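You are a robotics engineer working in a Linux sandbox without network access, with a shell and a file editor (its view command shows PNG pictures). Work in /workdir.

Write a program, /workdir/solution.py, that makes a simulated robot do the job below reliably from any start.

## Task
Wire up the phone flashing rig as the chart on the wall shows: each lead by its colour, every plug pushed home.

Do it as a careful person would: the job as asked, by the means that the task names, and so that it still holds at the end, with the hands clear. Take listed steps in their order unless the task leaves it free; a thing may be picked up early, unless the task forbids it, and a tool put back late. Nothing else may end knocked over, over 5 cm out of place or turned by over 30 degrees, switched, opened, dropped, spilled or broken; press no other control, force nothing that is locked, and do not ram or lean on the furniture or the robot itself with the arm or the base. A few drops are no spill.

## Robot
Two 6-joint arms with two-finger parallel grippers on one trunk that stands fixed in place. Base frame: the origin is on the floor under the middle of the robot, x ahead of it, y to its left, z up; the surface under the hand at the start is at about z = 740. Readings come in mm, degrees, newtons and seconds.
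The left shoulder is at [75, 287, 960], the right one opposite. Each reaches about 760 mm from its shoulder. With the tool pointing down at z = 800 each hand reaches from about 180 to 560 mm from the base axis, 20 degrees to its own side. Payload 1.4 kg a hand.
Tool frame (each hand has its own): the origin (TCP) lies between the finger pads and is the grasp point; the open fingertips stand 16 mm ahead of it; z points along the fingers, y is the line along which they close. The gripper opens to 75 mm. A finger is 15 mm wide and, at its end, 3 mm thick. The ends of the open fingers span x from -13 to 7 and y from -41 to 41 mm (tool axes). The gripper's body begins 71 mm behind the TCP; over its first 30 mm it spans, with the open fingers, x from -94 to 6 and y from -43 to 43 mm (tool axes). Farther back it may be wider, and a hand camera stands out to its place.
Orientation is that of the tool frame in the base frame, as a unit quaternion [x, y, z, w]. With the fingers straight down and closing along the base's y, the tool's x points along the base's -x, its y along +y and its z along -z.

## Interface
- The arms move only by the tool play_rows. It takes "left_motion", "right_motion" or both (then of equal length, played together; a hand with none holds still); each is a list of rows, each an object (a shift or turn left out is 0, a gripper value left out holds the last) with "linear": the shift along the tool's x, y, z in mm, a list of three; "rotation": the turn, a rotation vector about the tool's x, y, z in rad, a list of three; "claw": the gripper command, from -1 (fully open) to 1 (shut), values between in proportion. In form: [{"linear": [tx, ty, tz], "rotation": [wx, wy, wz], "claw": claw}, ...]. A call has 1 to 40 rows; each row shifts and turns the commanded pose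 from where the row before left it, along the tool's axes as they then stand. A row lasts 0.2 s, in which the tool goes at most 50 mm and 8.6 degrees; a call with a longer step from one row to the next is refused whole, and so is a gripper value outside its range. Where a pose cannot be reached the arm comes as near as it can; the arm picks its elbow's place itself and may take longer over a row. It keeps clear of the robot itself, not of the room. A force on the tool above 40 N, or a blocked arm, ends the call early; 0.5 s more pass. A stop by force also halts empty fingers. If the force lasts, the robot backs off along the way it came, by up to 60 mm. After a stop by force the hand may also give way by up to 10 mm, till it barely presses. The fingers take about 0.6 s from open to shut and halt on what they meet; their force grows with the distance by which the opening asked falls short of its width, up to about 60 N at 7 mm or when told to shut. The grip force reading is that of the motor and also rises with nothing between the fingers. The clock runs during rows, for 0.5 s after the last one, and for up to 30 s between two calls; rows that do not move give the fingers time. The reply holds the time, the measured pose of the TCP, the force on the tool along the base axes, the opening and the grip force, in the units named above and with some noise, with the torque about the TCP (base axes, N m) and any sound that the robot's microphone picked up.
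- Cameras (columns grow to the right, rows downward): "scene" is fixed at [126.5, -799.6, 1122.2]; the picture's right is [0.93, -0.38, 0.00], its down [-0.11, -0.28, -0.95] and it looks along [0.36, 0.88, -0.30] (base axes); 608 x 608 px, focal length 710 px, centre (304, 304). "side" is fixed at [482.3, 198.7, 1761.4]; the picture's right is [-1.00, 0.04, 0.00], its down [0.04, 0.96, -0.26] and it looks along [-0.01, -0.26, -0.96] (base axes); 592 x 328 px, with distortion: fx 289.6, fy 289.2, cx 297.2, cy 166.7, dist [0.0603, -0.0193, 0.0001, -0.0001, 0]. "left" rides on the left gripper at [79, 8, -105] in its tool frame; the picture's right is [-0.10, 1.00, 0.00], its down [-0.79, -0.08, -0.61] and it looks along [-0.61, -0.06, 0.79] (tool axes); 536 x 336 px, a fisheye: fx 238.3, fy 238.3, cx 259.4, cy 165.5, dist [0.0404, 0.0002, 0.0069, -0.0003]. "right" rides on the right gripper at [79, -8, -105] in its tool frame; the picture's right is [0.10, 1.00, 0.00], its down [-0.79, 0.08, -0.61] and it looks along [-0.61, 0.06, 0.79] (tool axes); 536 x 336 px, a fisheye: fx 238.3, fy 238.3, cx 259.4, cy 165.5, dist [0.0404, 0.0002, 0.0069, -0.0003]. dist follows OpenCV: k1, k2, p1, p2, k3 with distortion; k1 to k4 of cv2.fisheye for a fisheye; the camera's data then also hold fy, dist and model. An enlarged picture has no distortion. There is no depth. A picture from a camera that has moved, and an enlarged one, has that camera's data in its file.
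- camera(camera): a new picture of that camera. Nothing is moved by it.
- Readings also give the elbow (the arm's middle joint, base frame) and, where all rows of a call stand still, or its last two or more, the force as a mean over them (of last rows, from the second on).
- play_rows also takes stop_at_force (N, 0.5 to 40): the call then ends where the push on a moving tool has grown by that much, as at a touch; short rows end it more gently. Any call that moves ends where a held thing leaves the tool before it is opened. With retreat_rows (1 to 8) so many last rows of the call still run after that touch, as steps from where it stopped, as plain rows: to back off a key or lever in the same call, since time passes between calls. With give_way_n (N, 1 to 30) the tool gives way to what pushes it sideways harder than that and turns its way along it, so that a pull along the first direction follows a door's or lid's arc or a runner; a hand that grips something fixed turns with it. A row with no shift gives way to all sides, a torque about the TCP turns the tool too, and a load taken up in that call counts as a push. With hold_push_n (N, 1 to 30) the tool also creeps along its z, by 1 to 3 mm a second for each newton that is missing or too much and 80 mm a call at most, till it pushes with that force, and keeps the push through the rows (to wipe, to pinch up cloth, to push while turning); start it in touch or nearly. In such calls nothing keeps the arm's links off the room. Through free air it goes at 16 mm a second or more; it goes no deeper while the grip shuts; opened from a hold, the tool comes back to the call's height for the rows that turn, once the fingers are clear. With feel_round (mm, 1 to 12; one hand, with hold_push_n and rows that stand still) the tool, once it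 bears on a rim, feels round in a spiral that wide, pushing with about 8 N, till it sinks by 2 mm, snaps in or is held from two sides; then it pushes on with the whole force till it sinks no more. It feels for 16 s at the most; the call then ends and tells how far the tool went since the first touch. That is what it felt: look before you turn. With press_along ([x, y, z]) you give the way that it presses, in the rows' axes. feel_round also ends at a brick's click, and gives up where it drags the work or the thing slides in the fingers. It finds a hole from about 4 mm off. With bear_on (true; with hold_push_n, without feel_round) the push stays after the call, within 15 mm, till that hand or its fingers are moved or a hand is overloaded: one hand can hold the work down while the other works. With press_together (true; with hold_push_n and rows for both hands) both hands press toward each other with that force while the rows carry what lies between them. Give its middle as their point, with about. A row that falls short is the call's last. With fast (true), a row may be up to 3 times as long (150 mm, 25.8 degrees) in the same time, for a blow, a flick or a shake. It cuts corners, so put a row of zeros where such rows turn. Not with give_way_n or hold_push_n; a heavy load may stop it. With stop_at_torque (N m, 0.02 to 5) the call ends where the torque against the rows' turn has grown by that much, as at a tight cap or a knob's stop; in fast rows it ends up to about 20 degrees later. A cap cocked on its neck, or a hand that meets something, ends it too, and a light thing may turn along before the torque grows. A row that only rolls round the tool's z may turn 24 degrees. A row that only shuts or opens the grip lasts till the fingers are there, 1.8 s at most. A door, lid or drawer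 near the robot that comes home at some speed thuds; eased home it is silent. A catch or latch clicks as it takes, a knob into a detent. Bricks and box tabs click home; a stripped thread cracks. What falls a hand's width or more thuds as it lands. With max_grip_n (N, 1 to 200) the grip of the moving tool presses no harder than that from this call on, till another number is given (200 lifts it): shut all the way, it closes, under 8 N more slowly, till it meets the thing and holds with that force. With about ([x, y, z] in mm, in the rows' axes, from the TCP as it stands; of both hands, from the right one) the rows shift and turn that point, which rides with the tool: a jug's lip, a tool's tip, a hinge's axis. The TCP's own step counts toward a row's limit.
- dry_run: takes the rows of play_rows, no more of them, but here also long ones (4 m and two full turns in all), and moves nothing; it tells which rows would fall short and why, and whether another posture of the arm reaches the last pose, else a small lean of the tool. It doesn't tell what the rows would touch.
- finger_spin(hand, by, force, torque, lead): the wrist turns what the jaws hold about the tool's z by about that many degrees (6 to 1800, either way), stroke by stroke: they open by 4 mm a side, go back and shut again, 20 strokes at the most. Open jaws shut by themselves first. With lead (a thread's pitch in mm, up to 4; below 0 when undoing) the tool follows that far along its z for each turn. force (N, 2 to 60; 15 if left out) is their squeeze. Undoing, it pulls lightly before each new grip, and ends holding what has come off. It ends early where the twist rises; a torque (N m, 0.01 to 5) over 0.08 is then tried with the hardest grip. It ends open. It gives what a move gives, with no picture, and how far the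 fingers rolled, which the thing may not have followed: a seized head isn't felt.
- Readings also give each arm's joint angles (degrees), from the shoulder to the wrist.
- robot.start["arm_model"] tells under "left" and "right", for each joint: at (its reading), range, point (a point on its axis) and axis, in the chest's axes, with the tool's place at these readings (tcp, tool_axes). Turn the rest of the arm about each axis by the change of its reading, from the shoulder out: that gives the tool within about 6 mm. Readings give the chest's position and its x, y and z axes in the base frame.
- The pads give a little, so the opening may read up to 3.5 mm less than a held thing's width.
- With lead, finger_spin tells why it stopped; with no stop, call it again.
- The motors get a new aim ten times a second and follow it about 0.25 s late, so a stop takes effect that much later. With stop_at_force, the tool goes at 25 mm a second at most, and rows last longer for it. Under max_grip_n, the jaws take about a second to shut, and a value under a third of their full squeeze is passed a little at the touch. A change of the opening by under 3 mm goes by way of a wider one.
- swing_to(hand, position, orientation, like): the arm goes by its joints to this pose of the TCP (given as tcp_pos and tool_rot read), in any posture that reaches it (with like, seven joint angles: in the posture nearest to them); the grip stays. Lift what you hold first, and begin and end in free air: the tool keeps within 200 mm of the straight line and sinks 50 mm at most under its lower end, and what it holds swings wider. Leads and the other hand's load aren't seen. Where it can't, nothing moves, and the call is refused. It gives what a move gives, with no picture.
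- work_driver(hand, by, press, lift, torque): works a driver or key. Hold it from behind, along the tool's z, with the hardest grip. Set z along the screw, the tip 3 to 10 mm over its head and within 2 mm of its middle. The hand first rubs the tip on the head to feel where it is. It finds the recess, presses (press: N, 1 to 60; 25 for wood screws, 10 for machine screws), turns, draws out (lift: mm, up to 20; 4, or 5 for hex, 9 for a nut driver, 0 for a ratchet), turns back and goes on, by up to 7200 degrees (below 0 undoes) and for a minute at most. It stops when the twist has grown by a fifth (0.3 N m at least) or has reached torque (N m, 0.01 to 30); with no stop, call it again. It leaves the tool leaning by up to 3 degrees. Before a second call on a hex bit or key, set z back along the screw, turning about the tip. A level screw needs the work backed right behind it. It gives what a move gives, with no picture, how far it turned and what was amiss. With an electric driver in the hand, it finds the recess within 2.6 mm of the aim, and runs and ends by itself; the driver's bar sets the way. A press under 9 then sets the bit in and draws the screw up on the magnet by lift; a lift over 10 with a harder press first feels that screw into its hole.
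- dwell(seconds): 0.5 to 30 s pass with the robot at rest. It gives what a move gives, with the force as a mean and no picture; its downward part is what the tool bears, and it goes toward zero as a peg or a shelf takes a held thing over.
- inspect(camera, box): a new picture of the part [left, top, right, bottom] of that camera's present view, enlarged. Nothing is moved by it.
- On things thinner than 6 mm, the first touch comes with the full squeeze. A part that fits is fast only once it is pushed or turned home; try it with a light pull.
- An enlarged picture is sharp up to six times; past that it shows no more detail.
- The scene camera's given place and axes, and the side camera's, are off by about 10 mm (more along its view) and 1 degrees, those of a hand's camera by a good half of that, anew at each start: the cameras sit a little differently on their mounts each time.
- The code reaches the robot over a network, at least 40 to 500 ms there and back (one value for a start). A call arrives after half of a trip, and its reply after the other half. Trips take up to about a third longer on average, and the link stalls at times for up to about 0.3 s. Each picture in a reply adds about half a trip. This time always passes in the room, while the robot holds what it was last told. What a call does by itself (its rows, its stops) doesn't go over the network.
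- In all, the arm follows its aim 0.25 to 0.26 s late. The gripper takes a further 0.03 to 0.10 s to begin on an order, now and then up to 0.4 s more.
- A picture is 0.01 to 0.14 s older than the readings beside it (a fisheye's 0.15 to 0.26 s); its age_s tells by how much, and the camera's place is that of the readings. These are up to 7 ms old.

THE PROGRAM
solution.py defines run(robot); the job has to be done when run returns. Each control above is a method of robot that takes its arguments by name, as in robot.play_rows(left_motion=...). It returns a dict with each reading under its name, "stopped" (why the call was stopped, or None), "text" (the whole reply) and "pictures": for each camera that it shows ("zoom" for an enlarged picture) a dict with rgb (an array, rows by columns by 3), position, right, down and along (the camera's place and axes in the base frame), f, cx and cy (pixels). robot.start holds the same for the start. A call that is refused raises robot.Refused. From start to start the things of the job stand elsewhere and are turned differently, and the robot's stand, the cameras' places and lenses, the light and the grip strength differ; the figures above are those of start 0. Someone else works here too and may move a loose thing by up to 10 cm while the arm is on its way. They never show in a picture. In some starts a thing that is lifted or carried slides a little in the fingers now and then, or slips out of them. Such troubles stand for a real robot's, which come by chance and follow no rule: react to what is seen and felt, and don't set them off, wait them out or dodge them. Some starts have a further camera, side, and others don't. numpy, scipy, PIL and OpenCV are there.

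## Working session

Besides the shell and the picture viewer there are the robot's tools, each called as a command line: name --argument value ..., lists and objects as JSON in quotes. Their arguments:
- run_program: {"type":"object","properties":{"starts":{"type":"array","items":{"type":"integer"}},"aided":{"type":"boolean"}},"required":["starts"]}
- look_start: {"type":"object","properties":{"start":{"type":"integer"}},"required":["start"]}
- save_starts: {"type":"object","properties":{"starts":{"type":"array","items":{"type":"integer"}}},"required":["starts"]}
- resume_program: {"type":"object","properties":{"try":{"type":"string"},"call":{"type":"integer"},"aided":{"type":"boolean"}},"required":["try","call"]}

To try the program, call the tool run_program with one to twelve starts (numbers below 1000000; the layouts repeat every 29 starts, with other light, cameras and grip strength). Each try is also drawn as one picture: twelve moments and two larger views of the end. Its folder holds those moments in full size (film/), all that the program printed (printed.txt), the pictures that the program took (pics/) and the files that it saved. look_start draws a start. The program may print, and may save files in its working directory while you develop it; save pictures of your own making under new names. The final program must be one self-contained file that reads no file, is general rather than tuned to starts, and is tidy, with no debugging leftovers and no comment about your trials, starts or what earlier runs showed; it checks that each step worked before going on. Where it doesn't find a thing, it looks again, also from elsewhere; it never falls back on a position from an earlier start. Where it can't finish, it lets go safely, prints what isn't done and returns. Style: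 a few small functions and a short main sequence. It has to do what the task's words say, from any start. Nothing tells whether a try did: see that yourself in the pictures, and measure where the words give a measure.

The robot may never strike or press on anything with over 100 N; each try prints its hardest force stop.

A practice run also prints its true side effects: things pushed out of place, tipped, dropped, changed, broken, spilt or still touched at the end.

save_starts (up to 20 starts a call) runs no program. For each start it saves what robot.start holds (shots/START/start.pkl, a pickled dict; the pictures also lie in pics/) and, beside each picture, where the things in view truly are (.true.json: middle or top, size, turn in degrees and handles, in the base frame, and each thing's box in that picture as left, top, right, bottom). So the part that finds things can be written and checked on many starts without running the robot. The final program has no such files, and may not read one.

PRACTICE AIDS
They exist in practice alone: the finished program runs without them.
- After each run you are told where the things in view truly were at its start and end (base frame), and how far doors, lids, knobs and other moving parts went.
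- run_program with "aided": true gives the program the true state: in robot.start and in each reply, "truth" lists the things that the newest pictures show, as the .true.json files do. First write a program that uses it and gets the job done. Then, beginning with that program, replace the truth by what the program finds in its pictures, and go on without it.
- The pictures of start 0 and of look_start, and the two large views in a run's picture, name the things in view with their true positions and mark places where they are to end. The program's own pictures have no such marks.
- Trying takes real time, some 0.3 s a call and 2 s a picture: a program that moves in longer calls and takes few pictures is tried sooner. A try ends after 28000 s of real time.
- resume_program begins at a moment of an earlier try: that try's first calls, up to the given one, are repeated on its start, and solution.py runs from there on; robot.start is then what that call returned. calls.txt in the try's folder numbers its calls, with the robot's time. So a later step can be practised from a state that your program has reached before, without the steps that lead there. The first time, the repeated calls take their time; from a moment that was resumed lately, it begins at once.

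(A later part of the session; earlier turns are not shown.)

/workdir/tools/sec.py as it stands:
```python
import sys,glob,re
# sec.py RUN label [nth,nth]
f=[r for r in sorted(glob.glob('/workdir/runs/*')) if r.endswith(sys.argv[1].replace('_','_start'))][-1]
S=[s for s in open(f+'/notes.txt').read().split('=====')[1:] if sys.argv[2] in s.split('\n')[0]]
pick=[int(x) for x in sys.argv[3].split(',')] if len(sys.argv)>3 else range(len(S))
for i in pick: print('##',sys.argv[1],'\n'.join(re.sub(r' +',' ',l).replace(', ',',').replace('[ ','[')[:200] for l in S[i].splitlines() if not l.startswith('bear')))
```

```bash
cd /workdir; for s in 12 3 6 19; do echo "## $s"; grep -B5 -A2 "passed its limit" runs/021_start$s/notes.txt | cut -c1-200; done; grep "seat meter IN" runs/021*/notes.txt | cut -c1-120
```

```text
## 12
[105 home] ===== meter OUT t=561.0 real=1451 cpu=95
[cp359] [107 examine] examine left [(0.92, 11)] [277.9 335.8 745.1  -0.2  -0.4  98. ]
way ('left', (45, -20, 0, 0)) clutter 7
[108 high] [109 low] found [6.1 0.6 0.4] guess [275.1 335.5 749.3] fit [275.2 336.1 747.7   2.8  -0.6  99.2] 0.86
down [ 1.3  0.5  0.9 -0.3 -0.3  0.6] [-0.7, 0.0, 4.7]
[110 down] STOP 380 stopped in row 1 (left hand): the force on the tool passed its limit at 40 N (the readings are from after the 
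gap 9.5 [1.4, -0.2, 0.6]
hoisted [-92.8 103.7 170.5  -0.3   0.1  37.9] [-0.7, -0.8, -1.0] [-0.02, -0.03, 0.06] 9.5
## 3
[cp530] [140 examine] examine left [(0.92, 11)] [333.4 181.4 745.1  -0.1  -0.6  98.4]
way ('right', (45, 0, 0, 0)) clutter 0
relay right 4.5 [-48.    0.   -2.8   0.    0.    0. ] Grasp(tilt=45, skew=0, lean=0, flipped=0) to [313.4 161.4 745.1   0.    0.   98.4]
down [-4.8 -1.2 -1.7 -0.  -0.7 -0.3] [-0.7, -2.8, 6.6]
[141 down] gap 1.1 [-1.5, -3.0, 6.9]
STOP 549 stopped in row 2 (right hand): the force on the tool passed its limit at 40 N (the readings are from after the
TROUBLE the right hand was stopped: stopped in row 2 (right hand): the force on the tool passed its limit at 40 N (the readings are from after the stop); the commanded pose is now the measured one
===== cradle BATTERY t=888.2 real=2294 cpu=128
[cp554] [143 examine] examine right [(0.94, 11)] [ 360.3 -336.8  745.9   -0.2   -0.8  -85. ]
## 6
[cp769] [188 examine] examine right [(0.88, 11)] [ 344.1 -232.7  745.2   -0.    -0.6  -87.6]
way ('left', (45, 0, 0, 0)) clutter 13
relay left 4.5 [-78.   -0.   -2.9   0.    0.   -4. ] Grasp(tilt=45, skew=0, lean=0, flipped=0) to [ 324.1 -212.7  745.2    0.     0.   -87.6]
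down [-1.6 -1.2 -1.   0.  -0.  -0.2] [-3.2, 6.8, 6.9]
[189 down] gap 1.3 [-3.7, 4.2, 5.3]
STOP 788 stopped in row 2 (left hand): the force on the tool passed its limit at 40 N (the readings are from after the 
TROUBLE the left hand was stopped: stopped in row 2 (left hand): the force on the tool passed its limit at 40 N (the readings are from after the stop); the commanded pose is now the measured one
===== supply DC t=1317.0 real=3037 cpu=131
[cp793] [191 examine] examine right [(0.93, 11)] [ 335.6 -210.1  745.5   -0.1   -0.6  -75.8]
## 19
relay left 4.5 [-107.7    5.6   -3.8    0.     0.    -8. ] Grasp(tilt=45, skew=10, lean=0, flipped=0) to [465.2 302.9 746.    0.    0.   31.2]
down [ 0.5  0.6 -0.1  0.  -0.4 -0.1] [-5.8, -0.7, 9.4]
[248 down] gap 2.0 [-5.9, 0.3, 8.8]
[250 examine] examine left [(0.87, 11)] [478.6 276.  745.6   0.    0.1  13.6]
way ('left', (45, 0, 0, 0)) clutter 0
[251 high] STOP 836 stopped in row 3 (left hand): the force on the tool passed its limit at 40 N (the readings are from after the 
TROUBLE the left hand was stopped: stopped in row 3 (left hand): the force on the tool passed its limit at 40 N (the readings are from after the stop); the commanded pose is now the measured one
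===== check t=1331.9 real=2701 cpu=159
[cp841] panel [-0.   0.5  0.3  0.3 -0.2 -0. ] (152, 154, 185)
runs/021_start0/notes.txt:[168 seat] seat meter IN [-0.4  0.  -0.1  0.   0.3 -0.6] 0.48
runs/021_start0/notes.txt:[170 seat] seat meter IN [-0.2  0.  -0.2  0.1  0.1 -0.6] 0.53
runs/021_start0/notes.txt:[217 seat] seat meter IN [-0.5  0.  -0.1  0.   0.2 -0.6] 0.5
runs/021_start0/notes.txt:[219 seat] seat meter IN [-0.2  0.  -0.2  0.1  0.  -0.7] 0.56
runs/021_start1/notes.txt:[186 seat] seat meter IN [-0.5  0.1 -0.1  0.1  0.   0.1] 0.38
runs/021_start1/notes.txt:[188 seat] seat meter IN [-0.4 -0.  -0.1  0.2 -0.  -0.3] 0.36
runs/021_start12/notes.txt:[164 seat] seat meter IN [ 1.9 -0.   0.   0.  -0.1 -0.4] 0.46
runs/021_start12/notes.txt:[166 seat] seat meter IN [-0.6  0.1 -0.1  0.1 -0.1 -0.3] 0.42
runs/021_start15/notes.txt:[167 seat] seat meter IN [-0.3  0.1 -0.1  0.1 -0.   0.2] 0.27
runs/021_start15/notes.txt:[169 seat] seat meter IN [-0.1  0.  -0.1  0.   0.   0.2] 0.25
runs/021_start19/notes.txt:[167 seat] seat meter IN [-0.3  0.1 -0.1  0.1  0.   0.1] 0.29
runs/021_start19/notes.txt:[169 seat] seat meter IN [-0.2 -0.  -0.1  0.   0.1 -0.1] 0.28
runs/021_start20/notes.txt:[177 seat] seat meter IN [-3.2 -0.1 -0.  -0.   0.2 -1.4] 0.26
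runs/021_start20/notes.txt:[179 seat] seat meter IN [-2.8 -0.2 -0.1  0.   0.1 -1.2] 0.24
runs/021_start25/notes.txt:[194 seat] seat meter IN [ 0.1  0.  -0.1  0.1  0.2 -0.2] 0.59
runs/021_start25/notes.txt:[196 seat] seat meter IN [-0.3  0.1 -0.1  0.   0.1 -0.2] 0.54
runs/021_start25/notes.txt:[248 seat] seat meter IN [-0.1  0.  -0.1  0.   0.2 -0.3] 0.57
runs/021_start25/notes.txt:[250 seat] seat meter IN [-0.2  0.1 -0.1  0.   0.  -0.3] 0.55
runs/021_start26/notes.txt:[188 seat] seat meter IN [-0.3  0.  -0.1 -0.   0.   0.1] 0.29
runs/021_start26/notes.txt:[190 seat] seat meter IN [-0.2 -0.1 -0.1  0.  -0.  -0.4] 0.28
runs/021_start4/notes.txt:[202 seat] seat meter IN [-0.2  0.  -0.1  0.1  0.2 -0.4] 0.57
runs/021_start4/notes.txt:[204 seat] seat meter IN [-0.  -0.1 -0.1  0.1  0.2 -0.6] 0.31
runs/021_start6/notes.txt:[184 seat] seat meter IN [-1.6  0.1 -0.1 -0.   0.1  0.3] 0.9
runs/021_start6/notes.txt:[186 seat] seat meter IN [-1.7  0.2 -0.1  0.   0.1  0.6] 0.54
```

```bash
cd /workdir; python3 tools/sec.py 021_20 OUT 0,1 | cut -c1-170; python3 tools/sec.py 021_7 OUT 0,1,2 | cut -c1-170 | head -32
```

```text
## 021_20  meter OUT t=563.4 real=1426 cpu=93
[cp347] [109 examine] examine left [(0.8,11)] [409.1 254.4 745.3 -0.5 -0.2 77.7]
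way ('left',(45,-10,0,0)) clutter 138
[110 high] [111 low] found [-5.2 -1. 0.2] guess [411.1 253.9 741.9] fit [411.6 253.8 741.7 -2. 1. 77. ] 0.65
down [-2.3 -5.6 -0.7 0.9 -0.4 -0.6] [1.7,-1.4,7.6]
[112 down] gap 9.3 [1.0,-0.9,6.3]
STOP 373 stopped in row 2 (left hand): the force on the tool changed by as much as was asked; the commanded pose now li
tow [414.1 216.7 817.5] [368.4 179.8 890. ] [0.2,2.0,-0.2]
STOP 374 stopped in row 1 (left hand): the force on the tool changed by as much as was asked; the commanded pose now li
tow [416.2 215.6 822.2] [368.4 179.8 890. ] [0.8,0.1,-1.3]
STOP 375 stopped in row 1 (left hand): the force on the tool changed by as much as was asked; the commanded pose now li
tow [417.2 213.6 825.5] [368.4 179.8 890. ] [0.5,0.1,-0.5]
trouble in insert the lead is caught 9.2 [0.5,0.1,-0.5]
[113 trouble] TROUBLE the lead is caught
## 021_20  meter OUT t=624.8 real=1613 cpu=96
[cp393] [115 examine] examine left [(0.92,11)] [427. 254.1 744.9 -0.8 -0.1 37.5]
way ('left',(45,0,0,0)) clutter 0
[116 high] [117 low] found [1.2 -0.6 0.6] guess [427.4 253.6 746.3] fit [426.4 253.5 745.6 -0.4 -0.1 37.9] 0.7
down [1.1 -0.6 1.3 -0.2 -0.4 0. ] [-2.2,0.2,4.2]
[118 down] gap 9.5 [-1.4,0.0,2.9]
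hoisted [-130.5 109.8 175.5 -0.6 0. 36.3] [-0.8,-0.2,-0.6] [0.01,-0.05,0.03] 9.5
above [-54.8 -0.4 105.3 -0.1 -2.3 -0.3] [-0.3,0.0,0.8] [0.01,0.04,-0.03] 9.5
[119 above] panel None 0
refound [-28.7 -12.6 -1.7 -0.2 0.1 6.3]
[122 held] [123 held] held [-0. -0.5 1.8 0. 0. 0. ] 0.67
panel [0.1 1.3 1.8 0.2 -0.4 0.5] (45,48,92)
panel [-0.4 0.4 -0.2 0.1 -0.1 -0.2] (40,41,92)
[cp433] near [-12.3 0.6 1.3 -0. -2.4 -0. ] [-0.3,0.8,1.2] [0.03,-0.02,0.05] 9.5
felt [-0.4,-0.2,0.2] snap it sank and bears again,or is held from ['uch: [6.4,2.7,1.6]']
after [-0.6 0.4 -0.6 0.4 1.1 -3.1] [-0.4,-0.2,0.2] [0.02,0.01,0.01] 9.5
panel [0.1 0.4 -0. -0.1 -0.1 -0. ] (39,40,92)
seen [-0.5 -0.1 -0.6 0.5 1.1 -3.1] [-0.4,-0.2,0.2] [0.02,0.01,0.01] 9.5
[127 home] 
## 021_7  meter OUT t=997.9 real=2407 cpu=110
[cp603] [147 examine] examine left [(0.81,11)] [422.6 241.3 745.5 -0.1 -0.3 93.8]
way ('left',(45,-20,0,0)) clutter 126
[148 high] [149 low] found [4.1 0.7 -0. ] guess [420.4 241.2 748.2] fit [420.3 240.8 746.8 0.3 2.1 93.7] 0.64
down [0.1 -3.2 1.7 0.7 -0.5 -0.6] [-0.1,0.7,2.5]
[150 down] gap 9.5 [1.3,-0.4,1.3]
STOP 623 stopped in row 4 (left hand): the force on the tool changed by as much as was asked; the commanded pose now li
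tow [438.9 157.2 873. ] [417.7 160.8 890. ] [0.6,-0.6,0.0]
STOP 624 stopped in row 1 (left hand): the force on the tool changed by as much as was asked; the commanded pose now li
tow [438.2 154.7 874.3] [417.7 160.8 890. ] [1.4,0.2,-0.7]
STOP 625 stopped in row 1 (left hand): the force on the tool changed by as much as was asked; the commanded pose now li
tow [436.7 152.9 875. ] [417.7 160.8 890. ] [2.4,-0.9,-1.5]
trouble in insert the lead is caught 9.5 [2.4,-0.9,-1.5]
[151 trouble] TROUBLE the lead is caught
## 021_7  meter OUT t=1053.6 real=2558 cpu=112
[cp641] [153 examine] examine left [(1.0,11)] [425.7 240.2 745.8 -0.3 -0.1 72.4]
way ('left',(45,0,0,0)) clutter 0
[154 high] TROUBLE the plug no longer shows where it lay
## 021_7  meter OUT t=1073.0 real=2581 cpu=113
[cp654] [156 examine] examine left [(1.0,11)] [425.4 240.8 745.8 -0.3 -0.2 72.3]
way ('left',(45,0,0,0)) clutter 0
relay right 4.5 [-48. -0. -3.5 0. 0. 0. ] Grasp(tilt=45,skew=0,lean=0,flipped=0) to [405.4 260.8 745.8 0. 0. 72.4]
down [-0.8 -0.4 0.4 0.1 -0.3 0.1] [0.2,-0.3,2.6]
[157 down] gap 0.9 [0.3,-0.7,0.8]
[159 examine] examine left [(0.93,11)] [393.2 262.3 745.4 -0.6 -0.2 80.4]
way ('left',(45,0,0,0)) clutter 0
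[160 high] [161 low] found [3.5 1.7 0.1] guess [391.4 262.6 747.7] fit [391.6 263.2 745.6 -1.5 -0.8 80.3] 0.82
down [0.4 0.5 0.5 0. -0.3 0.2] [-1.4,0.5,3.4]
[162 down] gap 9.2 [-0.9,0.1,3.4]
hoisted [-219.4 77.1 169.8 -0.6 -0.3 49.2] [-0.1,-1.7,-0.4] [-0.01,0.0,-0.01] 9.2
above [-55.2 0.1 104.9 0.1 -2.6 -0.2] [-0.2,-0.5,0.6] [0.03,0.07,0.0] 9.2
[163 above] panel None 0
```

```bash
cd /workdir && wc -l src/* && df -h . | tail -1 && ls runs | head -80 && cat src/a_head.py src/b_hand.py
```

```text
  106 src/a_head.py
   28 src/atlas.txt
  149 src/b_hand.py
  101 src/c_face.py
  108 src/d_calib.py
  191 src/e_plug.py
   99 src/f_plan.py
   62 src/g_find.py
  110 src/h_take.py
  184 src/i_insert.py
   48 src/x_main.py
   68 src/y_log.py
 1254 total
/dev/vda        252G  3.4G   78G   5% /
016_start0
016_start1
016_start12
016_start15
016_start20
016_start26
016_start6
016_start7
017_start12
018_start0
019_start0
020_start0
021_start0
021_start1
021_start12
021_start15
021_start19
021_start20
021_start25
021_start26
021_start3
021_start4
021_start6
021_start7
"""Wire up the phone flashing rig: calibrate on the boxes, then fetch each plug and push it home by sight and feel."""
import base64
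import lzma
from collections import namedtuple
from itertools import islice, product

import cv2
import numpy as np
from scipy.spatial.transform import Rotation

TABLE = 740.0
CLEAR = 890.0  # a tool at this height passes over the boxes
Box = namedtuple('Box', 'width depth height ink')
BOXES = {'meter': Box(120, 120, 95, -1), 'supply': Box(140, 140, 110, -1),
         'cradle': Box(130, 140, 72, 1), 'flasher': Box(130, 120, 85, 1)}

# The print on the four front panels, 2 px a mm: 0 bare, 1 ink, 2 glass or trim.
PANELS = dict(zip(BOXES, np.frombuffer(lzma.decompress(base64.b64decode('''
@ATLAS@
''')), np.uint8).reshape(4, 184, 280)))


class Trouble(Exception):
    """A step did not work out."""


# ---------------------------------------------------------------- geometry

def pose(place=(0, 0, 0), turn=(0, 0, 0)):
    """The 4x4 pose at a place, turned by a rotation vector in degrees."""
    matrix = np.eye(4)
    matrix[:3, :3] = cv2.Rodrigues(np.radians(np.asarray(turn, float)))[0]
    matrix[:3, 3] = place
    return matrix


def twist(matrix):
    """A pose as six numbers: its place and its rotation vector in degrees."""
    return np.r_[matrix[:3, 3], Rotation.from_matrix(matrix[:3, :3]).as_rotvec(degrees=True)]


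def nudge(six):
    return pose(six[:3], six[3:6])


def inverse(matrix):
    return np.linalg.inv(matrix)


def apply(matrix, points):
    return np.asarray(points, float) @ matrix[:3, :3].T + matrix[:3, 3]


def shifted(matrix, by):
    return pose(by) @ matrix


def distance(one, other, axes=3):
    return np.linalg.norm(one[:axes, 3] - other[:axes, 3])


def heading(matrix):
    return np.degrees(np.arctan2(matrix[1, 0], matrix[0, 0]))


def upright(x, y, yaw, z=TABLE):
    return pose((x, y, z), (0, 0, yaw))


def aimed(place, yaw, tilt, lean=0):
    """The tool pointing down, tilted forward along the heading yaw and leaning to the side."""
    return pose(place, (0, 0, yaw)) @ pose(turn=(lean, 0, 0)) @ pose(turn=(0, 180 - tilt, 0))


def settle(misses, values, doubts, rounds=12):
    """Robust least squares. The misses come in units of their expected size; the values lie near 0, within their doubts."""
    values, prior = np.array(values, float), np.diag(1 / np.asarray(doubts, float))
    for turn in range(rounds):
        miss = misses(values)
        slopes = np.transpose([(misses(values + step) - miss) / 1e-3 for step in np.eye(len(values)) * 1e-3])
        scale = max(1.5, 2 * np.median(np.abs(miss)) * (turn < rounds / 2))
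        weights = 1 / np.sqrt(1 + (miss / scale) ** 2)
        values -= np.linalg.lstsq(np.r_[slopes * weights[:, None], prior], np.r_[miss * weights, prior @ values], rcond=None)[0]
    return values, misses(values)


class Picture:
    """A picture with the pose of its camera."""

    def __init__(self, data, place):
        self.data, self.rgb, self.pose = data, data['rgb'], place

    def project(self, points):
        local, data = apply(inverse(self.pose), points), self.data
        if data.get('model') == 'fisheye':
            radius = np.hypot(local[..., 0], local[..., 1]) + 1e-9
            angle = np.arctan2(radius, local[..., 2])
            scale = angle * np.polyval([*data['dist'][::-1], 1], angle ** 2) / radius
        else:
            scale = 1 / np.maximum(local[..., 2], 1)
        return local[..., :2] * scale[..., None] * data['f'] + (data['cx'], data['cy'])

    def sample(self, points):
        """The colours seen at a grid of points in space."""
        return cv2.remap(self.rgb, self.project(points).astype(np.float32), None, cv2.INTER_LINEAR)


# ---------------------------------------------------------------- the arms

def rows_for(motion, step):
    """The rows for a straight motion given in the tool's frame, at so many mm a row."""
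    shift, turn = np.split(twist(motion), 2)
    count = int(np.clip(np.ceil(max(np.linalg.norm(shift) / step, np.linalg.norm(turn) / 7)), 1, 38))
    return [{'linear': (shift @ pose(turn=turn * i / count)[:3, :3] / count).tolist(),
             'rotation': np.radians(turn / count).tolist()} for i in range(count)]


class Hand:
    """One arm with its camera. Its poses are the readings corrected by the calibration."""
    JOINTS = [0, 1, 3, 4, 5, 6]
    STIFFNESS = np.array([80, 80, 80, 10, 10, 10])  # N m a radian

    def __init__(self, robot, side):
        self.robot, self.side, self.reply = robot, side, robot.start
        self.sign = 1 if side == 'left' else -1
        model, chest = robot.start['arm_model'][side], np.array(robot.start['chest position'])
        self.zero, self.limits, self.axes, self.pivots = (
            np.array(model[key], float)[self.JOINTS] for key in ('at', 'range', 'axis', 'point'))
        self.pivots += chest
        self.axes /= np.linalg.norm(self.axes, axis=1)[:, None]
        self.flange = pose(chest + model['tcp'], Rotation.from_matrix(np.transpose(model['tool_axes'])).as_rotvec(True))
        data = robot.start['pictures'][side]
        self.lens = data
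        self.nominal_mount = inverse(self.read_pose()) @ self.given_camera(data)
        self.mount, self.offsets = self.nominal_mount, np.zeros(6)

    def reading(self, name):
        return self.reply[f'{self.side}_{name}']

    def joints(self):
        return np.array(self.reading('joint angles'))[self.JOINTS]

    def read_pose(self):
        return pose(self.reading('tcp_pos'), Rotation.from_quat(self.reading('tool_rot')).as_rotvec(True))

    @staticmethod
    def given_camera(data):
        axes = np.transpose([data['right'], data['down'], data['along']])
        return pose(data['position'], Rotation.from_matrix(axes).as_rotvec(True))

    def forward(self, joints):
        """The tool's pose at these joint angles, and how it moves per degree of each."""
        chain, lines = np.eye(4), []
        for axis, pivot, angle in zip(self.axes, self.pivots, joints - self.zero):
            lines.append((chain[:3, :3] @ axis, apply(chain, pivot)))
            turn = pose(turn=axis * angle)
            turn[:3, 3] = pivot - turn[:3, :3] @ pivot
            chain = chain @ turn
        tool = chain @ self.flange
        axes, pivots = np.transpose(lines, (1, 0, 2))
        return tool, np.c_[np.radians(np.cross(axes, tool[:3, 3] - pivots)), axes].T

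    def solve(self, goal):
        """The joint readings that bring the tool to the goal, and the degrees left to the nearest joint limit."""
        joints = np.array([0, 30, 90, 40, 90, 0.0])
        for _ in range(40):
            tool, jacobian = self.forward(joints + self.offsets)
            error = np.r_[goal[:3, 3] - tool[:3, 3], twist(goal @ inverse(tool))[3:]]
            if np.abs(error).max() < 0.01:
                return joints, min((joints - self.limits[:, 0]).min(), (self.limits[:, 1] - joints).min())
            step = np.linalg.lstsq(jacobian, error, rcond=None)[0]
            joints = joints + step * min(1, 20 / np.abs(step).max())
        return joints, -90

    def correction(self, joints, offsets):
        return self.forward(joints + offsets)[0] @ inverse(self.forward(joints)[0])

    def pose(self):
        return self.correction(self.joints(), self.offsets) @ self.read_pose()

    def play(self, rows, **options):
        self.reply = self.robot.play_rows(**{f'{self.side}_motion': rows}, **options)
        return self.reply['stopped']

    def heard(self, sound):
        return sound in str(self.reply.get('heard'))

    def rows_to(self, goal, step):
        end = inverse(self.correction(self.solve(goal)[0], self.offsets)) @ goal
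        return rows_for(inverse(self.read_pose()) @ end, step)

    def move(self, goal, within=10.0, step=30.0, tries=5):
        """Go straight to the goal, and take up what the soft joints leave over."""
        for _ in range(tries):
            if self.play(self.rows_to(goal, step) + [{}]):
                raise Trouble(f"the {self.side} hand was stopped: {self.reply['stopped']}")
            miss = twist(inverse(goal) @ self.pose())
            if max(np.linalg.norm(miss[:3]), np.linalg.norm(miss[3:])) < within:
                return
            if np.linalg.norm(self.reading('force')) > 22:
                raise Trouble(f'the {self.side} hand is held back')

    def travel(self, goal, within=10.0):
        """Go to the goal by way of a height that clears the boxes."""
        for place in (self.pose(), goal):
            if place[2, 3] < CLEAR - 15:
                self.move(shifted(place, (0, 0, CLEAR - place[2, 3])), tries=1)
        self.move(goal, within)

    def tow(self, goal):
        """Go slowly to the goal with a lead in tow, and give up if it keeps catching."""
        for _ in range(3):
            if not self.play(self.rows_to(goal, 30), stop_at_force=7):
                return
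            note('tow', self.pose()[:3, 3], goal[:3, 3], self.reading('force'))
        raise Trouble('the lead is caught')

    def exert(self, force, point):
        """Push with this force at this point and stay in place: the command shifts by what the soft joints will give."""
        tool, jacobian = self.forward(self.joints())
        torque = np.cross(point - self.pose()[:3, 3], force) / 1000 + self.reading('torque')
        missing = np.r_[np.degrees(force + self.reading('force')) / 1000, torque]
        bent = self.forward(self.joints() + np.degrees(jacobian.T @ missing / self.STIFFNESS))[0]
        self.play(rows_for(inverse(tool) @ bent, 6) + [{}] * 2)

    def margin(self, *goals):
        """The degrees by which the joints stay within their limits, and short of a stretched elbow, at these goals."""
        return min(min(margin, joints[2] - 20) for joints, margin in map(self.solve, goals))

    def grip(self, gap):
        self.play([{'claw': float(1 - gap / 37.5)}, {}])
        return self.reading('finger_gap')

    def picture(self, data):
        picture = Picture(data, self.pose() @ self.mount)
        picture.joints, picture.tool = self.joints(), self.read_pose()
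        return picture

    def look(self):
        return self.picture(self.robot.camera(camera=self.side)['pictures'][self.side])

    def box_round(self, points):
        """A square of the camera's view that takes in these points."""
        pixels = self.picture(self.lens).project(points)
        size = np.array(self.lens['rgb'].shape[1::-1])
        half = np.clip(np.ptp(pixels, axis=0).max() / 2, 40, size.min() / 2 - 1)
        middle = np.clip((pixels.min(0) + pixels.max(0)) / 2, half, size - half)
        return np.r_[middle - half, middle + half]

    def zoom(self, points):
        return self.picture(self.enlarge(self.box_round(points)))

    def enlarge(self, box):
        return self.robot.inspect(camera=self.side, box=[int(edge) for edge in box])['pictures']['zoom']
```

```bash
cd /workdir && cat src/f_plan.py src/g_find.py
```

```text
# ---------------------------------------------------------------- planning
Socket = namedtuple('Socket', 'label colour kind box y z')
# The wall chart. A lead's outer socket comes first, so that its loose end is drawn in and not pushed off the table.
CHART = (Socket('meter IN', 'red', BARREL, 'meter', 33, 35.5), Socket('supply DC', 'red', BARREL, 'supply', 37, 35.5),
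         Socket('flasher POWER', 'white', USB_C, 'flasher', 35, 35.5), Socket('supply USB', 'white', USB_A, 'supply', -37, 35.5),
         Socket('flasher DATA', 'green', USB_A, 'flasher', -35, 35.5), Socket('cradle PHONE', 'green', USB_C, 'cradle', -23.8, 63.3),
         Socket('meter OUT', 'orange', BARREL, 'meter', -33, 35.5), Socket('cradle BATTERY', 'orange', BARREL, 'cradle', 36.7, 25.1))
Solid = namedtuple('Solid', 'place corners')
STAND = Solid(upright(0, 0, 0), block(-200, 165, 400, 0, 125))
Grasp = namedtuple('Grasp', 'tilt skew lean flipped')


def gripper(gap):
    """Points on the outside of the gripper, its wrist and its camera, in the tool's frame."""
    sections = ((16, -7, 3), (5, -18, 5), (-6, -29, 7), (-28, -51, 16), (-55, -94, 27), (-71, -94, 27))
    fingers = [(x, side * (gap / 2 + thick), z) for z, far, thick in sections for x in np.linspace(6, far, 4) for side in (-1, 1)]
    return np.array(fingers + list(product((6, -44, -94), (-45, 0, 45), (-72, -101, -180)))
                    + list(product((72, 102), (-22, 0, 22), (-103, -135))))


def clearance(points, solids):
    """How far these points stay from the nearest solid."""
    gaps = []
    for place, corners in solids:
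        local = apply(inverse(place), points)
        gaps.append(np.maximum(corners.min(0) - local, local - corners.max(0)).max(1).min())
    return min(gaps)


def hold(kind, grasp):
    """The tool's pose in the frame of a plug that lies on the table: its lower fingertip just reaches the table."""
    tilt, skew, lean, flipped = grasp
    back = 14 + 6 * tilt / 45 * (-1 if flipped else 1)
    rise = (kind.width / 2 + 3) * abs(np.sin(np.radians(lean))) - kind.height / 2
    return aimed((-back, 0, rise), skew + 180 * flipped, tilt, lean) @ pose((-min(6, tilt / 2), 0, -16))


def opening(kind, grasp):
    return kind.width + 9 + 0.4 * abs(grasp.skew)


GRASPS = sorted((Grasp(*values) for values in product((45, 38, 25, 10, 0), (0, 10, -10, 20, -20), (0, 12, -12, 24, -24), (0, 1))
                 if not (values[3] and values[0] > 10)),
                key=lambda grasp: 3 * (45 - grasp.tilt) + abs(grasp.skew) + abs(grasp.lean) ** 2 / 6 + 30 * grasp.flipped)
PLUGGING_GRASPS = [grasp for grasp in GRASPS if grasp.tilt >= 38 and abs(grasp.lean) < 20]


def partner(socket):
    """The socket for the other end of the same lead."""
    return CHART[CHART.index(socket) ^ 1]


class Rig:
    """What is known of the bench."""

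    def __init__(self, hands, boxes):
        self.hands, self.boxes, self.hints = hands, boxes, {colour: [] for colour in COLOURS}
        self.filled = {}  # the sockets that have a plug, and whether it is known to be home

    def place(self, socket):
        return self.boxes[socket.box] @ pose((0, socket.y, socket.z))

    def outward(self, socket):
        """1 if the socket lies to the left of its partner, else -1."""
        return np.sign(self.place(socket)[1, 3] - self.place(partner(socket))[1, 3])

    def solids(self, margin=0):
        boxes = [Solid(self.boxes[name], block(-margin, box.depth + margin, box.width / 2 + margin, 0, box.height + margin))
                 for name, box in BOXES.items()]
        return boxes + [Solid(self.place(socket), block(-45 - margin, 0, 9 + margin, -6 - margin, 6 + margin))
                        for socket in self.filled]

    def pluggers(self, socket):
        """The hands that can put a plug into this socket."""
        goals = [self.place(socket) @ pose((-back, 0, 0)) @ hold(socket.kind, GRASPS[0]) for back in (-10, 70)]
        return [hand for hand in self.hands if hand.margin(*goals) > 10]

    def plugger(self, socket):
        """The hand on the socket's side."""
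        return max(self.hands, key=lambda hand: hand.sign * self.place(socket)[1, 3])

    def grasps(self, hands, kind, plug, choices, room=7):
        """The ways in which these hands can take the plug, the best first."""
        solids = self.solids() + [STAND]
        for grasp in choices:
            goal = plug @ hold(kind, grasp)
            if clearance(apply(goal, gripper(opening(kind, grasp))), solids) > room:
                margins = [hand.margin(goal, shifted(goal, (0, 0, CLEAR - goal[2, 3]))) for hand in hands]
                if max(margins, default=0) > room - 1:
                    yield hands[np.argmax(margins)], grasp

    def call(self, hand):
        """Clear the other hand away for this one."""
        for other in self.hands:
            if other is not hand and other.pose()[1, 3] * other.sign < 380:
                rest(other)
        return hand


# ---------------------------------------------------------------- finding a plug on the table
LOOKOUTS = list(product((430, 300), (380, 190, 0, -190, -380)))


def look_down(rig, socket, x, y):
    """Look at the table from above this place, and note the plugs that lie there."""
    goal = aimed((np.clip(x, 270, 440), np.clip(y, -420, 420), 930), 0, 0)
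    able = [hand for hand in rig.pluggers(socket) if hand.margin(goal) > 15] or rig.hands
    hand = rig.call(max(able, key=lambda hand: hand.sign * y))
    hand.travel(goal)
    if hand.reading('finger_gap') < 70:
        hand.grip(75)
    picture = hand.look()
    plan, seen = Plan(picture, rig.solids(6), (400, picture.pose[1, 3]), (220, 220)), {}
    for colour in COLOURS:
        seen[colour] = [plug for plug in plan.plugs(colour, BARREL if colour in ('red', 'orange') else USB_C) if plug[0, 3] > 228]
        rig.hints[colour] = seen[colour] + [hint for hint in rig.hints[colour] if not plan.shows(hint)
                                            and all(distance(hint, plug) > 50 for plug in seen[colour])]
    log('over', hand, picture, seen)
    return hand, plan, seen[socket.colour]


def flat(plug):
    return upright(plug[0, 3], plug[1, 3], heading(plug), plug[2, 3])


def examine(rig, hand, socket, rough):
    """Look closely at a plug: its pose if it fits the socket, else None."""
    picture = hand.zoom(around(rough, 45))
    plan, fits = Plan(picture, rig.solids(3), rough[:, 3], (70, 70)), []
    kinds = {end.kind for end in (socket, partner(socket)) if end not in rig.filled}
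    for kind in kinds:
        for plug in plan.plugs(socket.colour, kind):
            if distance(plug, rough) < 40:
                plug, share = fit_plug([picture], socket.colour, kind, plug, (4, 4, 2, 2, 2, 8), slack=0.6 if len(kinds) == 1 else 0.1)
                fits.append((share, kind, plug))
    share, kind, plug = max(fits, key=lambda fit: fit[0], default=(0, None, None))
    log('examine', hand, picture, socket, plug)
    note('examine', hand.side, [(round(float(f[0]), 2), f[1].width) for f in fits], None if plug is None else twist(plug))
    return flat(plug) if share > 0.4 and kind == socket.kind else None


def find_plug(rig, socket):
    """A loose plug for the socket and the plan round it: looked for where one was last seen, then all over the table.
    Of two like plugs the socket gets the one on its own side, so that the lead is not wound round the others."""
    own, far = rig.place(socket)[1, 3], rig.place(partner(socket))[1, 3]
    side, choosy = rig.outward(socket), socket.kind == BARREL and partner(socket) not in rig.filled

    def likely(plugs):
        return [plug for plug in sorted(plugs, key=lambda plug: -side * plug[1, 3])
                if not choosy or side * (plug[1, 3] - (own + far) / 2) > -60]
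    lookouts, tried = sorted(LOOKOUTS, key=lambda spot: abs(spot[1] - own - 150 * side) - spot[0] / 10), []
    while lookouts:
        hints = [hint for hint in likely(rig.hints[socket.colour]) if all(distance(hint, other) > 30 for other in tried)]
        tried += hints[:1]
        hand, plan, seen = look_down(rig, socket, *(hints[0][:2, 3] if hints else lookouts.pop(0)))
        for rough in likely(seen):
            plug = examine(rig, hand, socket, rough) if distance(rough, hand.pose(), 2) < 170 else None
            if plug is not None:
                return plug, plan
    raise Trouble('its plug was not found')
```

```bash
cd /workdir && cat src/h_take.py src/x_main.py src/y_log.py
```

```text
# ---------------------------------------------------------------- taking a plug

def squared(held):
    """A plug's pose in the tool's frame once the shutting fingers have centred it and turned it square to them."""
    along, across = held[:3, 0] * (1, 0, 1), (0, np.sign(held[1, 1]), 0)
    along /= np.linalg.norm(along)
    return np.r_[np.c_[along, across, np.cross(along, across), apply(held, (-17, 0, 0)) * (1, 0, 1) + 17 * along], [[0, 0, 0, 1]]]


def holds(hand, kind):
    return -3.6 < hand.reading('finger_gap') - kind.width < 0.5


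def crowded(plan, colour, kind, place):
    """Whether another lead lies where the fingers would come down."""
    return plan.clutter(colour, place, -28, -8, kind.width / 2 + 10) > 25


def sight_plug(rig, hand, socket, plug, tool):
    """Come down over the plug, and see from two heights where it lies."""
    hand.travel(shifted(plug @ tool, (0, 0, 70)), 5)
    high = hand.zoom(around(plug, 40))
    log('high', hand, high, socket, plug)
    seen = Plan(high, rig.solids(), plug[:, 3], (70, 70)).plugs(socket.colour, socket.kind)
    seen = min(seen, key=lambda other: distance(other, plug), default=None)
    if seen is None or np.abs(twist(inverse(plug) @ seen)).max() > 25:
        raise Trouble('the plug no longer shows where it lay')
    found, eye = apply(inverse(plug), [seen[:3, 3], high.pose[:3, 3]])
    guess = plug @ pose(found - (found - eye) * np.clip(found[0], -14, 6) / (found - eye)[0])
    hand.move(shifted(guess @ tool, (0, 0, 24)), 2)
    low = hand.zoom(around(guess, 24))
    log('low', hand, low, socket, guess)
    fitted, share = fit_plug([high, low], socket.colour, socket.kind, guess, (2.5, 6, 5, 3, 3, 4), (5, 3, 2, 1))
    note('found', found, 'guess', twist(guess)[:3], 'fit', twist(fitted), share)
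    return flat(fitted) if share > 0.35 else guess


def pinch(hand, goal):
    """Lower the fingertips onto the table, and shut them on what lies there."""
    hand.move(shifted(goal, (0, 0, 14)), 1.2)
    for height in (7, 1, -4):
        hand.move(shifted(goal, (0, 0, height)), tries=1)
    note('down', twist(inverse(goal) @ hand.pose()), hand.reading('force'))
    log('down', hand, hand.zoom(apply(hand.pose(), block(-30, 30, 30, 10, 10))))
    hand.play([{'claw': 1}, {}, {}])
    note('gap', hand.reading('finger_gap'), hand.reading('force'))


def let_go(hand):
    hand.grip(min(75, hand.reading('finger_gap') + 14))
    hand.move(shifted(hand.pose(), (0, 0, 50)), step=10, tries=1)


def set_down(hand, goal):
    hand.move(shifted(goal, (0, 0, 30)), 4, tries=3)
    hand.move(shifted(goal, (0, 0, 10)), tries=1)
    hand.move(goal, 3, tries=2)
    let_go(hand)


def free_spots(rig, socket, plug, plan):
    """Bare places on the table from which the plug is easy to take, the nearest first."""
    anchor, hands, steps = rig.place(partner(socket)), rig.pluggers(socket), range(-120, 121, 20)
    for x, y, turn in sorted(product(steps, steps, (0, 25, -25, 50, -50)), key=np.linalg.norm):
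        spot = shifted(plug, (x, y, 0)) @ pose(turn=(0, 0, turn))
        if (np.hypot(x, y) > 25 and spot[0, 3] > 260 and plan.shows(spot)
                and rig.boxes['flasher'][1, 3] - 90 < spot[1, 3] < rig.boxes['meter'][1, 3] + 150
                and (partner(socket) not in rig.filled or distance(spot, anchor) < max(400, distance(plug, anchor)))
                and clearance(around(spot, 20), rig.solids()) > 25 and plan.clutter(socket.colour, spot, -40, 10, 22) < 10
                and any(rig.grasps(hands, socket.kind, spot, PLUGGING_GRASPS[:3], 15))):
            yield spot


def relay(rig, socket, plug, plan, skip):
    """Move an awkwardly lying plug to a free spot, held by its body or its lead. So many holds are skipped."""
    rear = upright(*apply(plug, (-socket.kind.length, 0, 0))[:2], heading(plug), TABLE + LEAD.height / 2)
    places = [(socket.kind, plug)] + [(LEAD, place) for place in plan.follow(socket.colour, rear, 12)]
    places.sort(key=lambda item: crowded(plan, socket.colour, *item))
    spots = list(islice(free_spots(rig, socket, plug, plan), 12))
    for kind, place in places[skip:] + places[:skip]:
        for (hand, grasp), spot in product(islice(rig.grasps(rig.hands, kind, place, GRASPS, 12), 3), spots):
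            start = place @ hold(kind, grasp)
            end = spot @ inverse(plug) @ start
            if hand.margin(end) > 8 and clearance(apply(end, gripper(30)), rig.solids() + [STAND]) > 12:
                note('relay', hand.side, kind.width, twist(inverse(plug) @ place), grasp, 'to', twist(spot))
                rig.call(hand).grip(opening(kind, grasp) + 6)
                hand.travel(shifted(start, (0, 0, 40)), 4)
                pinch(hand, start)
                hand.tow(shifted(hand.pose(), (0, 0, 30)))
                set_down(hand, end)
                rig.hints[socket.colour].append(spot)
                return True
    note('no relay', len(places), len(spots))
    return False


def reach_plug(rig, socket, failures):
    """The plug for this socket with a hand and a grasp for it. One that lies awkwardly is moved first."""
    for relays in range(3):
        plug, plan = find_plug(rig, socket)
        way = next(rig.grasps(rig.pluggers(socket), socket.kind, plug, PLUGGING_GRASPS), None)
        awkward = way is None or (not relays and failures + crowded(plan, socket.colour, socket.kind, plug) >= 2)
        note('way', way and (way[0].side, tuple(way[1])), 'clutter', plan.clutter(socket.colour, plug, -28, -8, socket.kind.width / 2 + 7))
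        if not (awkward and relay(rig, socket, plug, plan, 2 * (relays + max(failures - 1, 0)))):
            break
    if way is None or awkward and relays:
        raise Trouble('its plug lies out of reach')
    return plug, *way


# ---------------------------------------------------------------- the job

def free_hands(hands):
    """Open both hands and take them clear of the work."""
    for hand in hands:
        for step in (lambda: hand.grip(min(75, hand.reading('finger_gap') + 14)), lambda: rest(hand)):
            try:
                step()
            except Trouble as trouble:
                print(trouble)


def wire(rig):
    """Fill the sockets, look them all over, and do again what is amiss."""
    failures = dict.fromkeys(CHART, 0)
    for _ in range(3):
        for socket, _ in product(CHART, range(3)):
            if socket not in rig.filled:
                note('=====', socket.label, rig.hands[0].robot.clock()); checkpoint(rig)
                try:
                    connect(rig, socket, failures[socket])
                except Trouble as trouble:
                    note('TROUBLE', trouble)
                    failures[socket] += 1
                    free_hands(rig.hands)
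        note('===== check', rig.hands[0].robot.clock()); checkpoint(rig)
        for socket in sorted(rig.filled, key=lambda socket: rig.place(socket)[1, 3]):
            verify(rig, socket)
        if all(map(rig.filled.get, CHART)):
            return


def run(robot):
    robot = Counted(robot)
    hands, rig = (Hand(robot, 'left'), Hand(robot, 'right')), None
    try:
        rig = Rig(hands, survey(hands))
        wire(rig)
    except (Trouble, robot.Refused, TimeoutError) as trouble:
        print(f'Stopped: {trouble}')
    finally:
        robot.limit = 1e9
        dump(robot, cal=[(h.mount, h.offsets) for h in hands])
    free_hands(hands)
    missing = [f'{socket.colour} lead to {socket.label}' for socket in CHART if rig is None or not rig.filled.get(socket)]
    print(f'Not done: {", ".join(missing)}.' if missing else 'All four leads are plugged in as the chart shows.')


import time
T0 = time.time()
LOG = []
CALLS = [0]


class Counted:
    def __init__(self, robot):
        self.robot, self.start, self.Refused, self.t, self.limit = robot, robot.start, robot.Refused, 0, 1500

    def clock(self):
        import time
        return f't={self.t} real={time.time() - T0:.0f} cpu={time.process_time():.0f}'

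    def __getattr__(self, name):
        def call(**options):
            CALLS[0] += 1
            if self.t > self.limit: raise TimeoutError('dev time limit')
            reply = getattr(self.robot, name)(**options)
            self.t = reply.get('t', self.t)
            if reply.get('stopped') and 'sank' not in reply['stopped']: note('STOP', CALLS[0], reply['stopped'][:110])
            if reply.get('heard') and 'feel_round' not in options: note('HEARD', CALLS[0], reply['heard'])
            return reply
        return call


def log(tag, hand, picture, *more):
    more = tuple(m.label if isinstance(m, Socket) else m for m in more)
    LOG.append(dict(tag=tag, side=hand.side, data=dict(picture.data, rgb=cv2.imencode('.jpg', picture.rgb[..., ::-1], [cv2.IMWRITE_JPEG_QUALITY, 98, cv2.IMWRITE_JPEG_SAMPLING_FACTOR, cv2.IMWRITE_JPEG_SAMPLING_FACTOR_444])[1]), pose=picture.pose, joints=picture.joints, tool=picture.tool, call=CALLS[0], truth=hand.reply.get('truth'),
                    true=hand.pose(), gap=hand.reading('finger_gap'), more=more, note=getattr(picture, 'note', None), score=getattr(picture, 'score', None)))
    if tag not in ('tips', 'sight', 'panel', 'over'): note(f'[{len(LOG) - 1} {tag}]')


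def checkpoint(rig, **more):
    import pickle
    if 'socket' in more: more['socket'] = more['socket'][0]
    pickle.dump(dict(cal=[(h.mount, h.offsets) for h in rig.hands], boxes=rig.boxes,
                     filled={s.label: v for s, v in rig.filled.items()}, hints=rig.hints, **more), open(f'cp{CALLS[0]}.pkl', 'wb'))
    note(f'[cp{CALLS[0]}]')


def restore(robot, run, call):
    import pickle
    D = pickle.load(open(f'/workdir/runs/{run}/cp{call}.pkl', 'rb'))
    robot = Counted(robot)
    robot.start, CALLS[0] = pickle.load(open(f'/workdir/runs/{run}/log.pkl', 'rb'))['start'], call
    hands = Hand(robot, 'left'), Hand(robot, 'right')
    reply = robot.dwell(seconds=.5)
    for h, (m, o) in zip(hands, D['cal']):
        h.mount, h.offsets, h.reply = m, o, reply
    rig = Rig(hands, D['boxes'])
    rig.filled, rig.hints = {s: D['filled'][s.label] for s in CHART if s.label in D['filled']}, D['hints']
    if 'socket' in D: D['socket'] = [s for s in CHART if s.label == D['socket']][0]
    if 'hand' in D: D['hand'] = hands[D['hand'] == 'right']
    return rig, D


def dump(robot, **more):
    import pickle
    pickle.dump(dict(log=LOG, start=robot.start, **more), open('log.pkl', 'wb'))


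def note(*what):
    with np.printoptions(precision=1, suppress=True, linewidth=220), open('notes.txt', 'a') as file:
        print(*[round(float(w), 2) if isinstance(w, (float, np.floating)) else w for w in what], file=file, end=' ' if str(what[0])[0] == '[' and len(what) == 1 and isinstance(what[0], str) else '\n')
```

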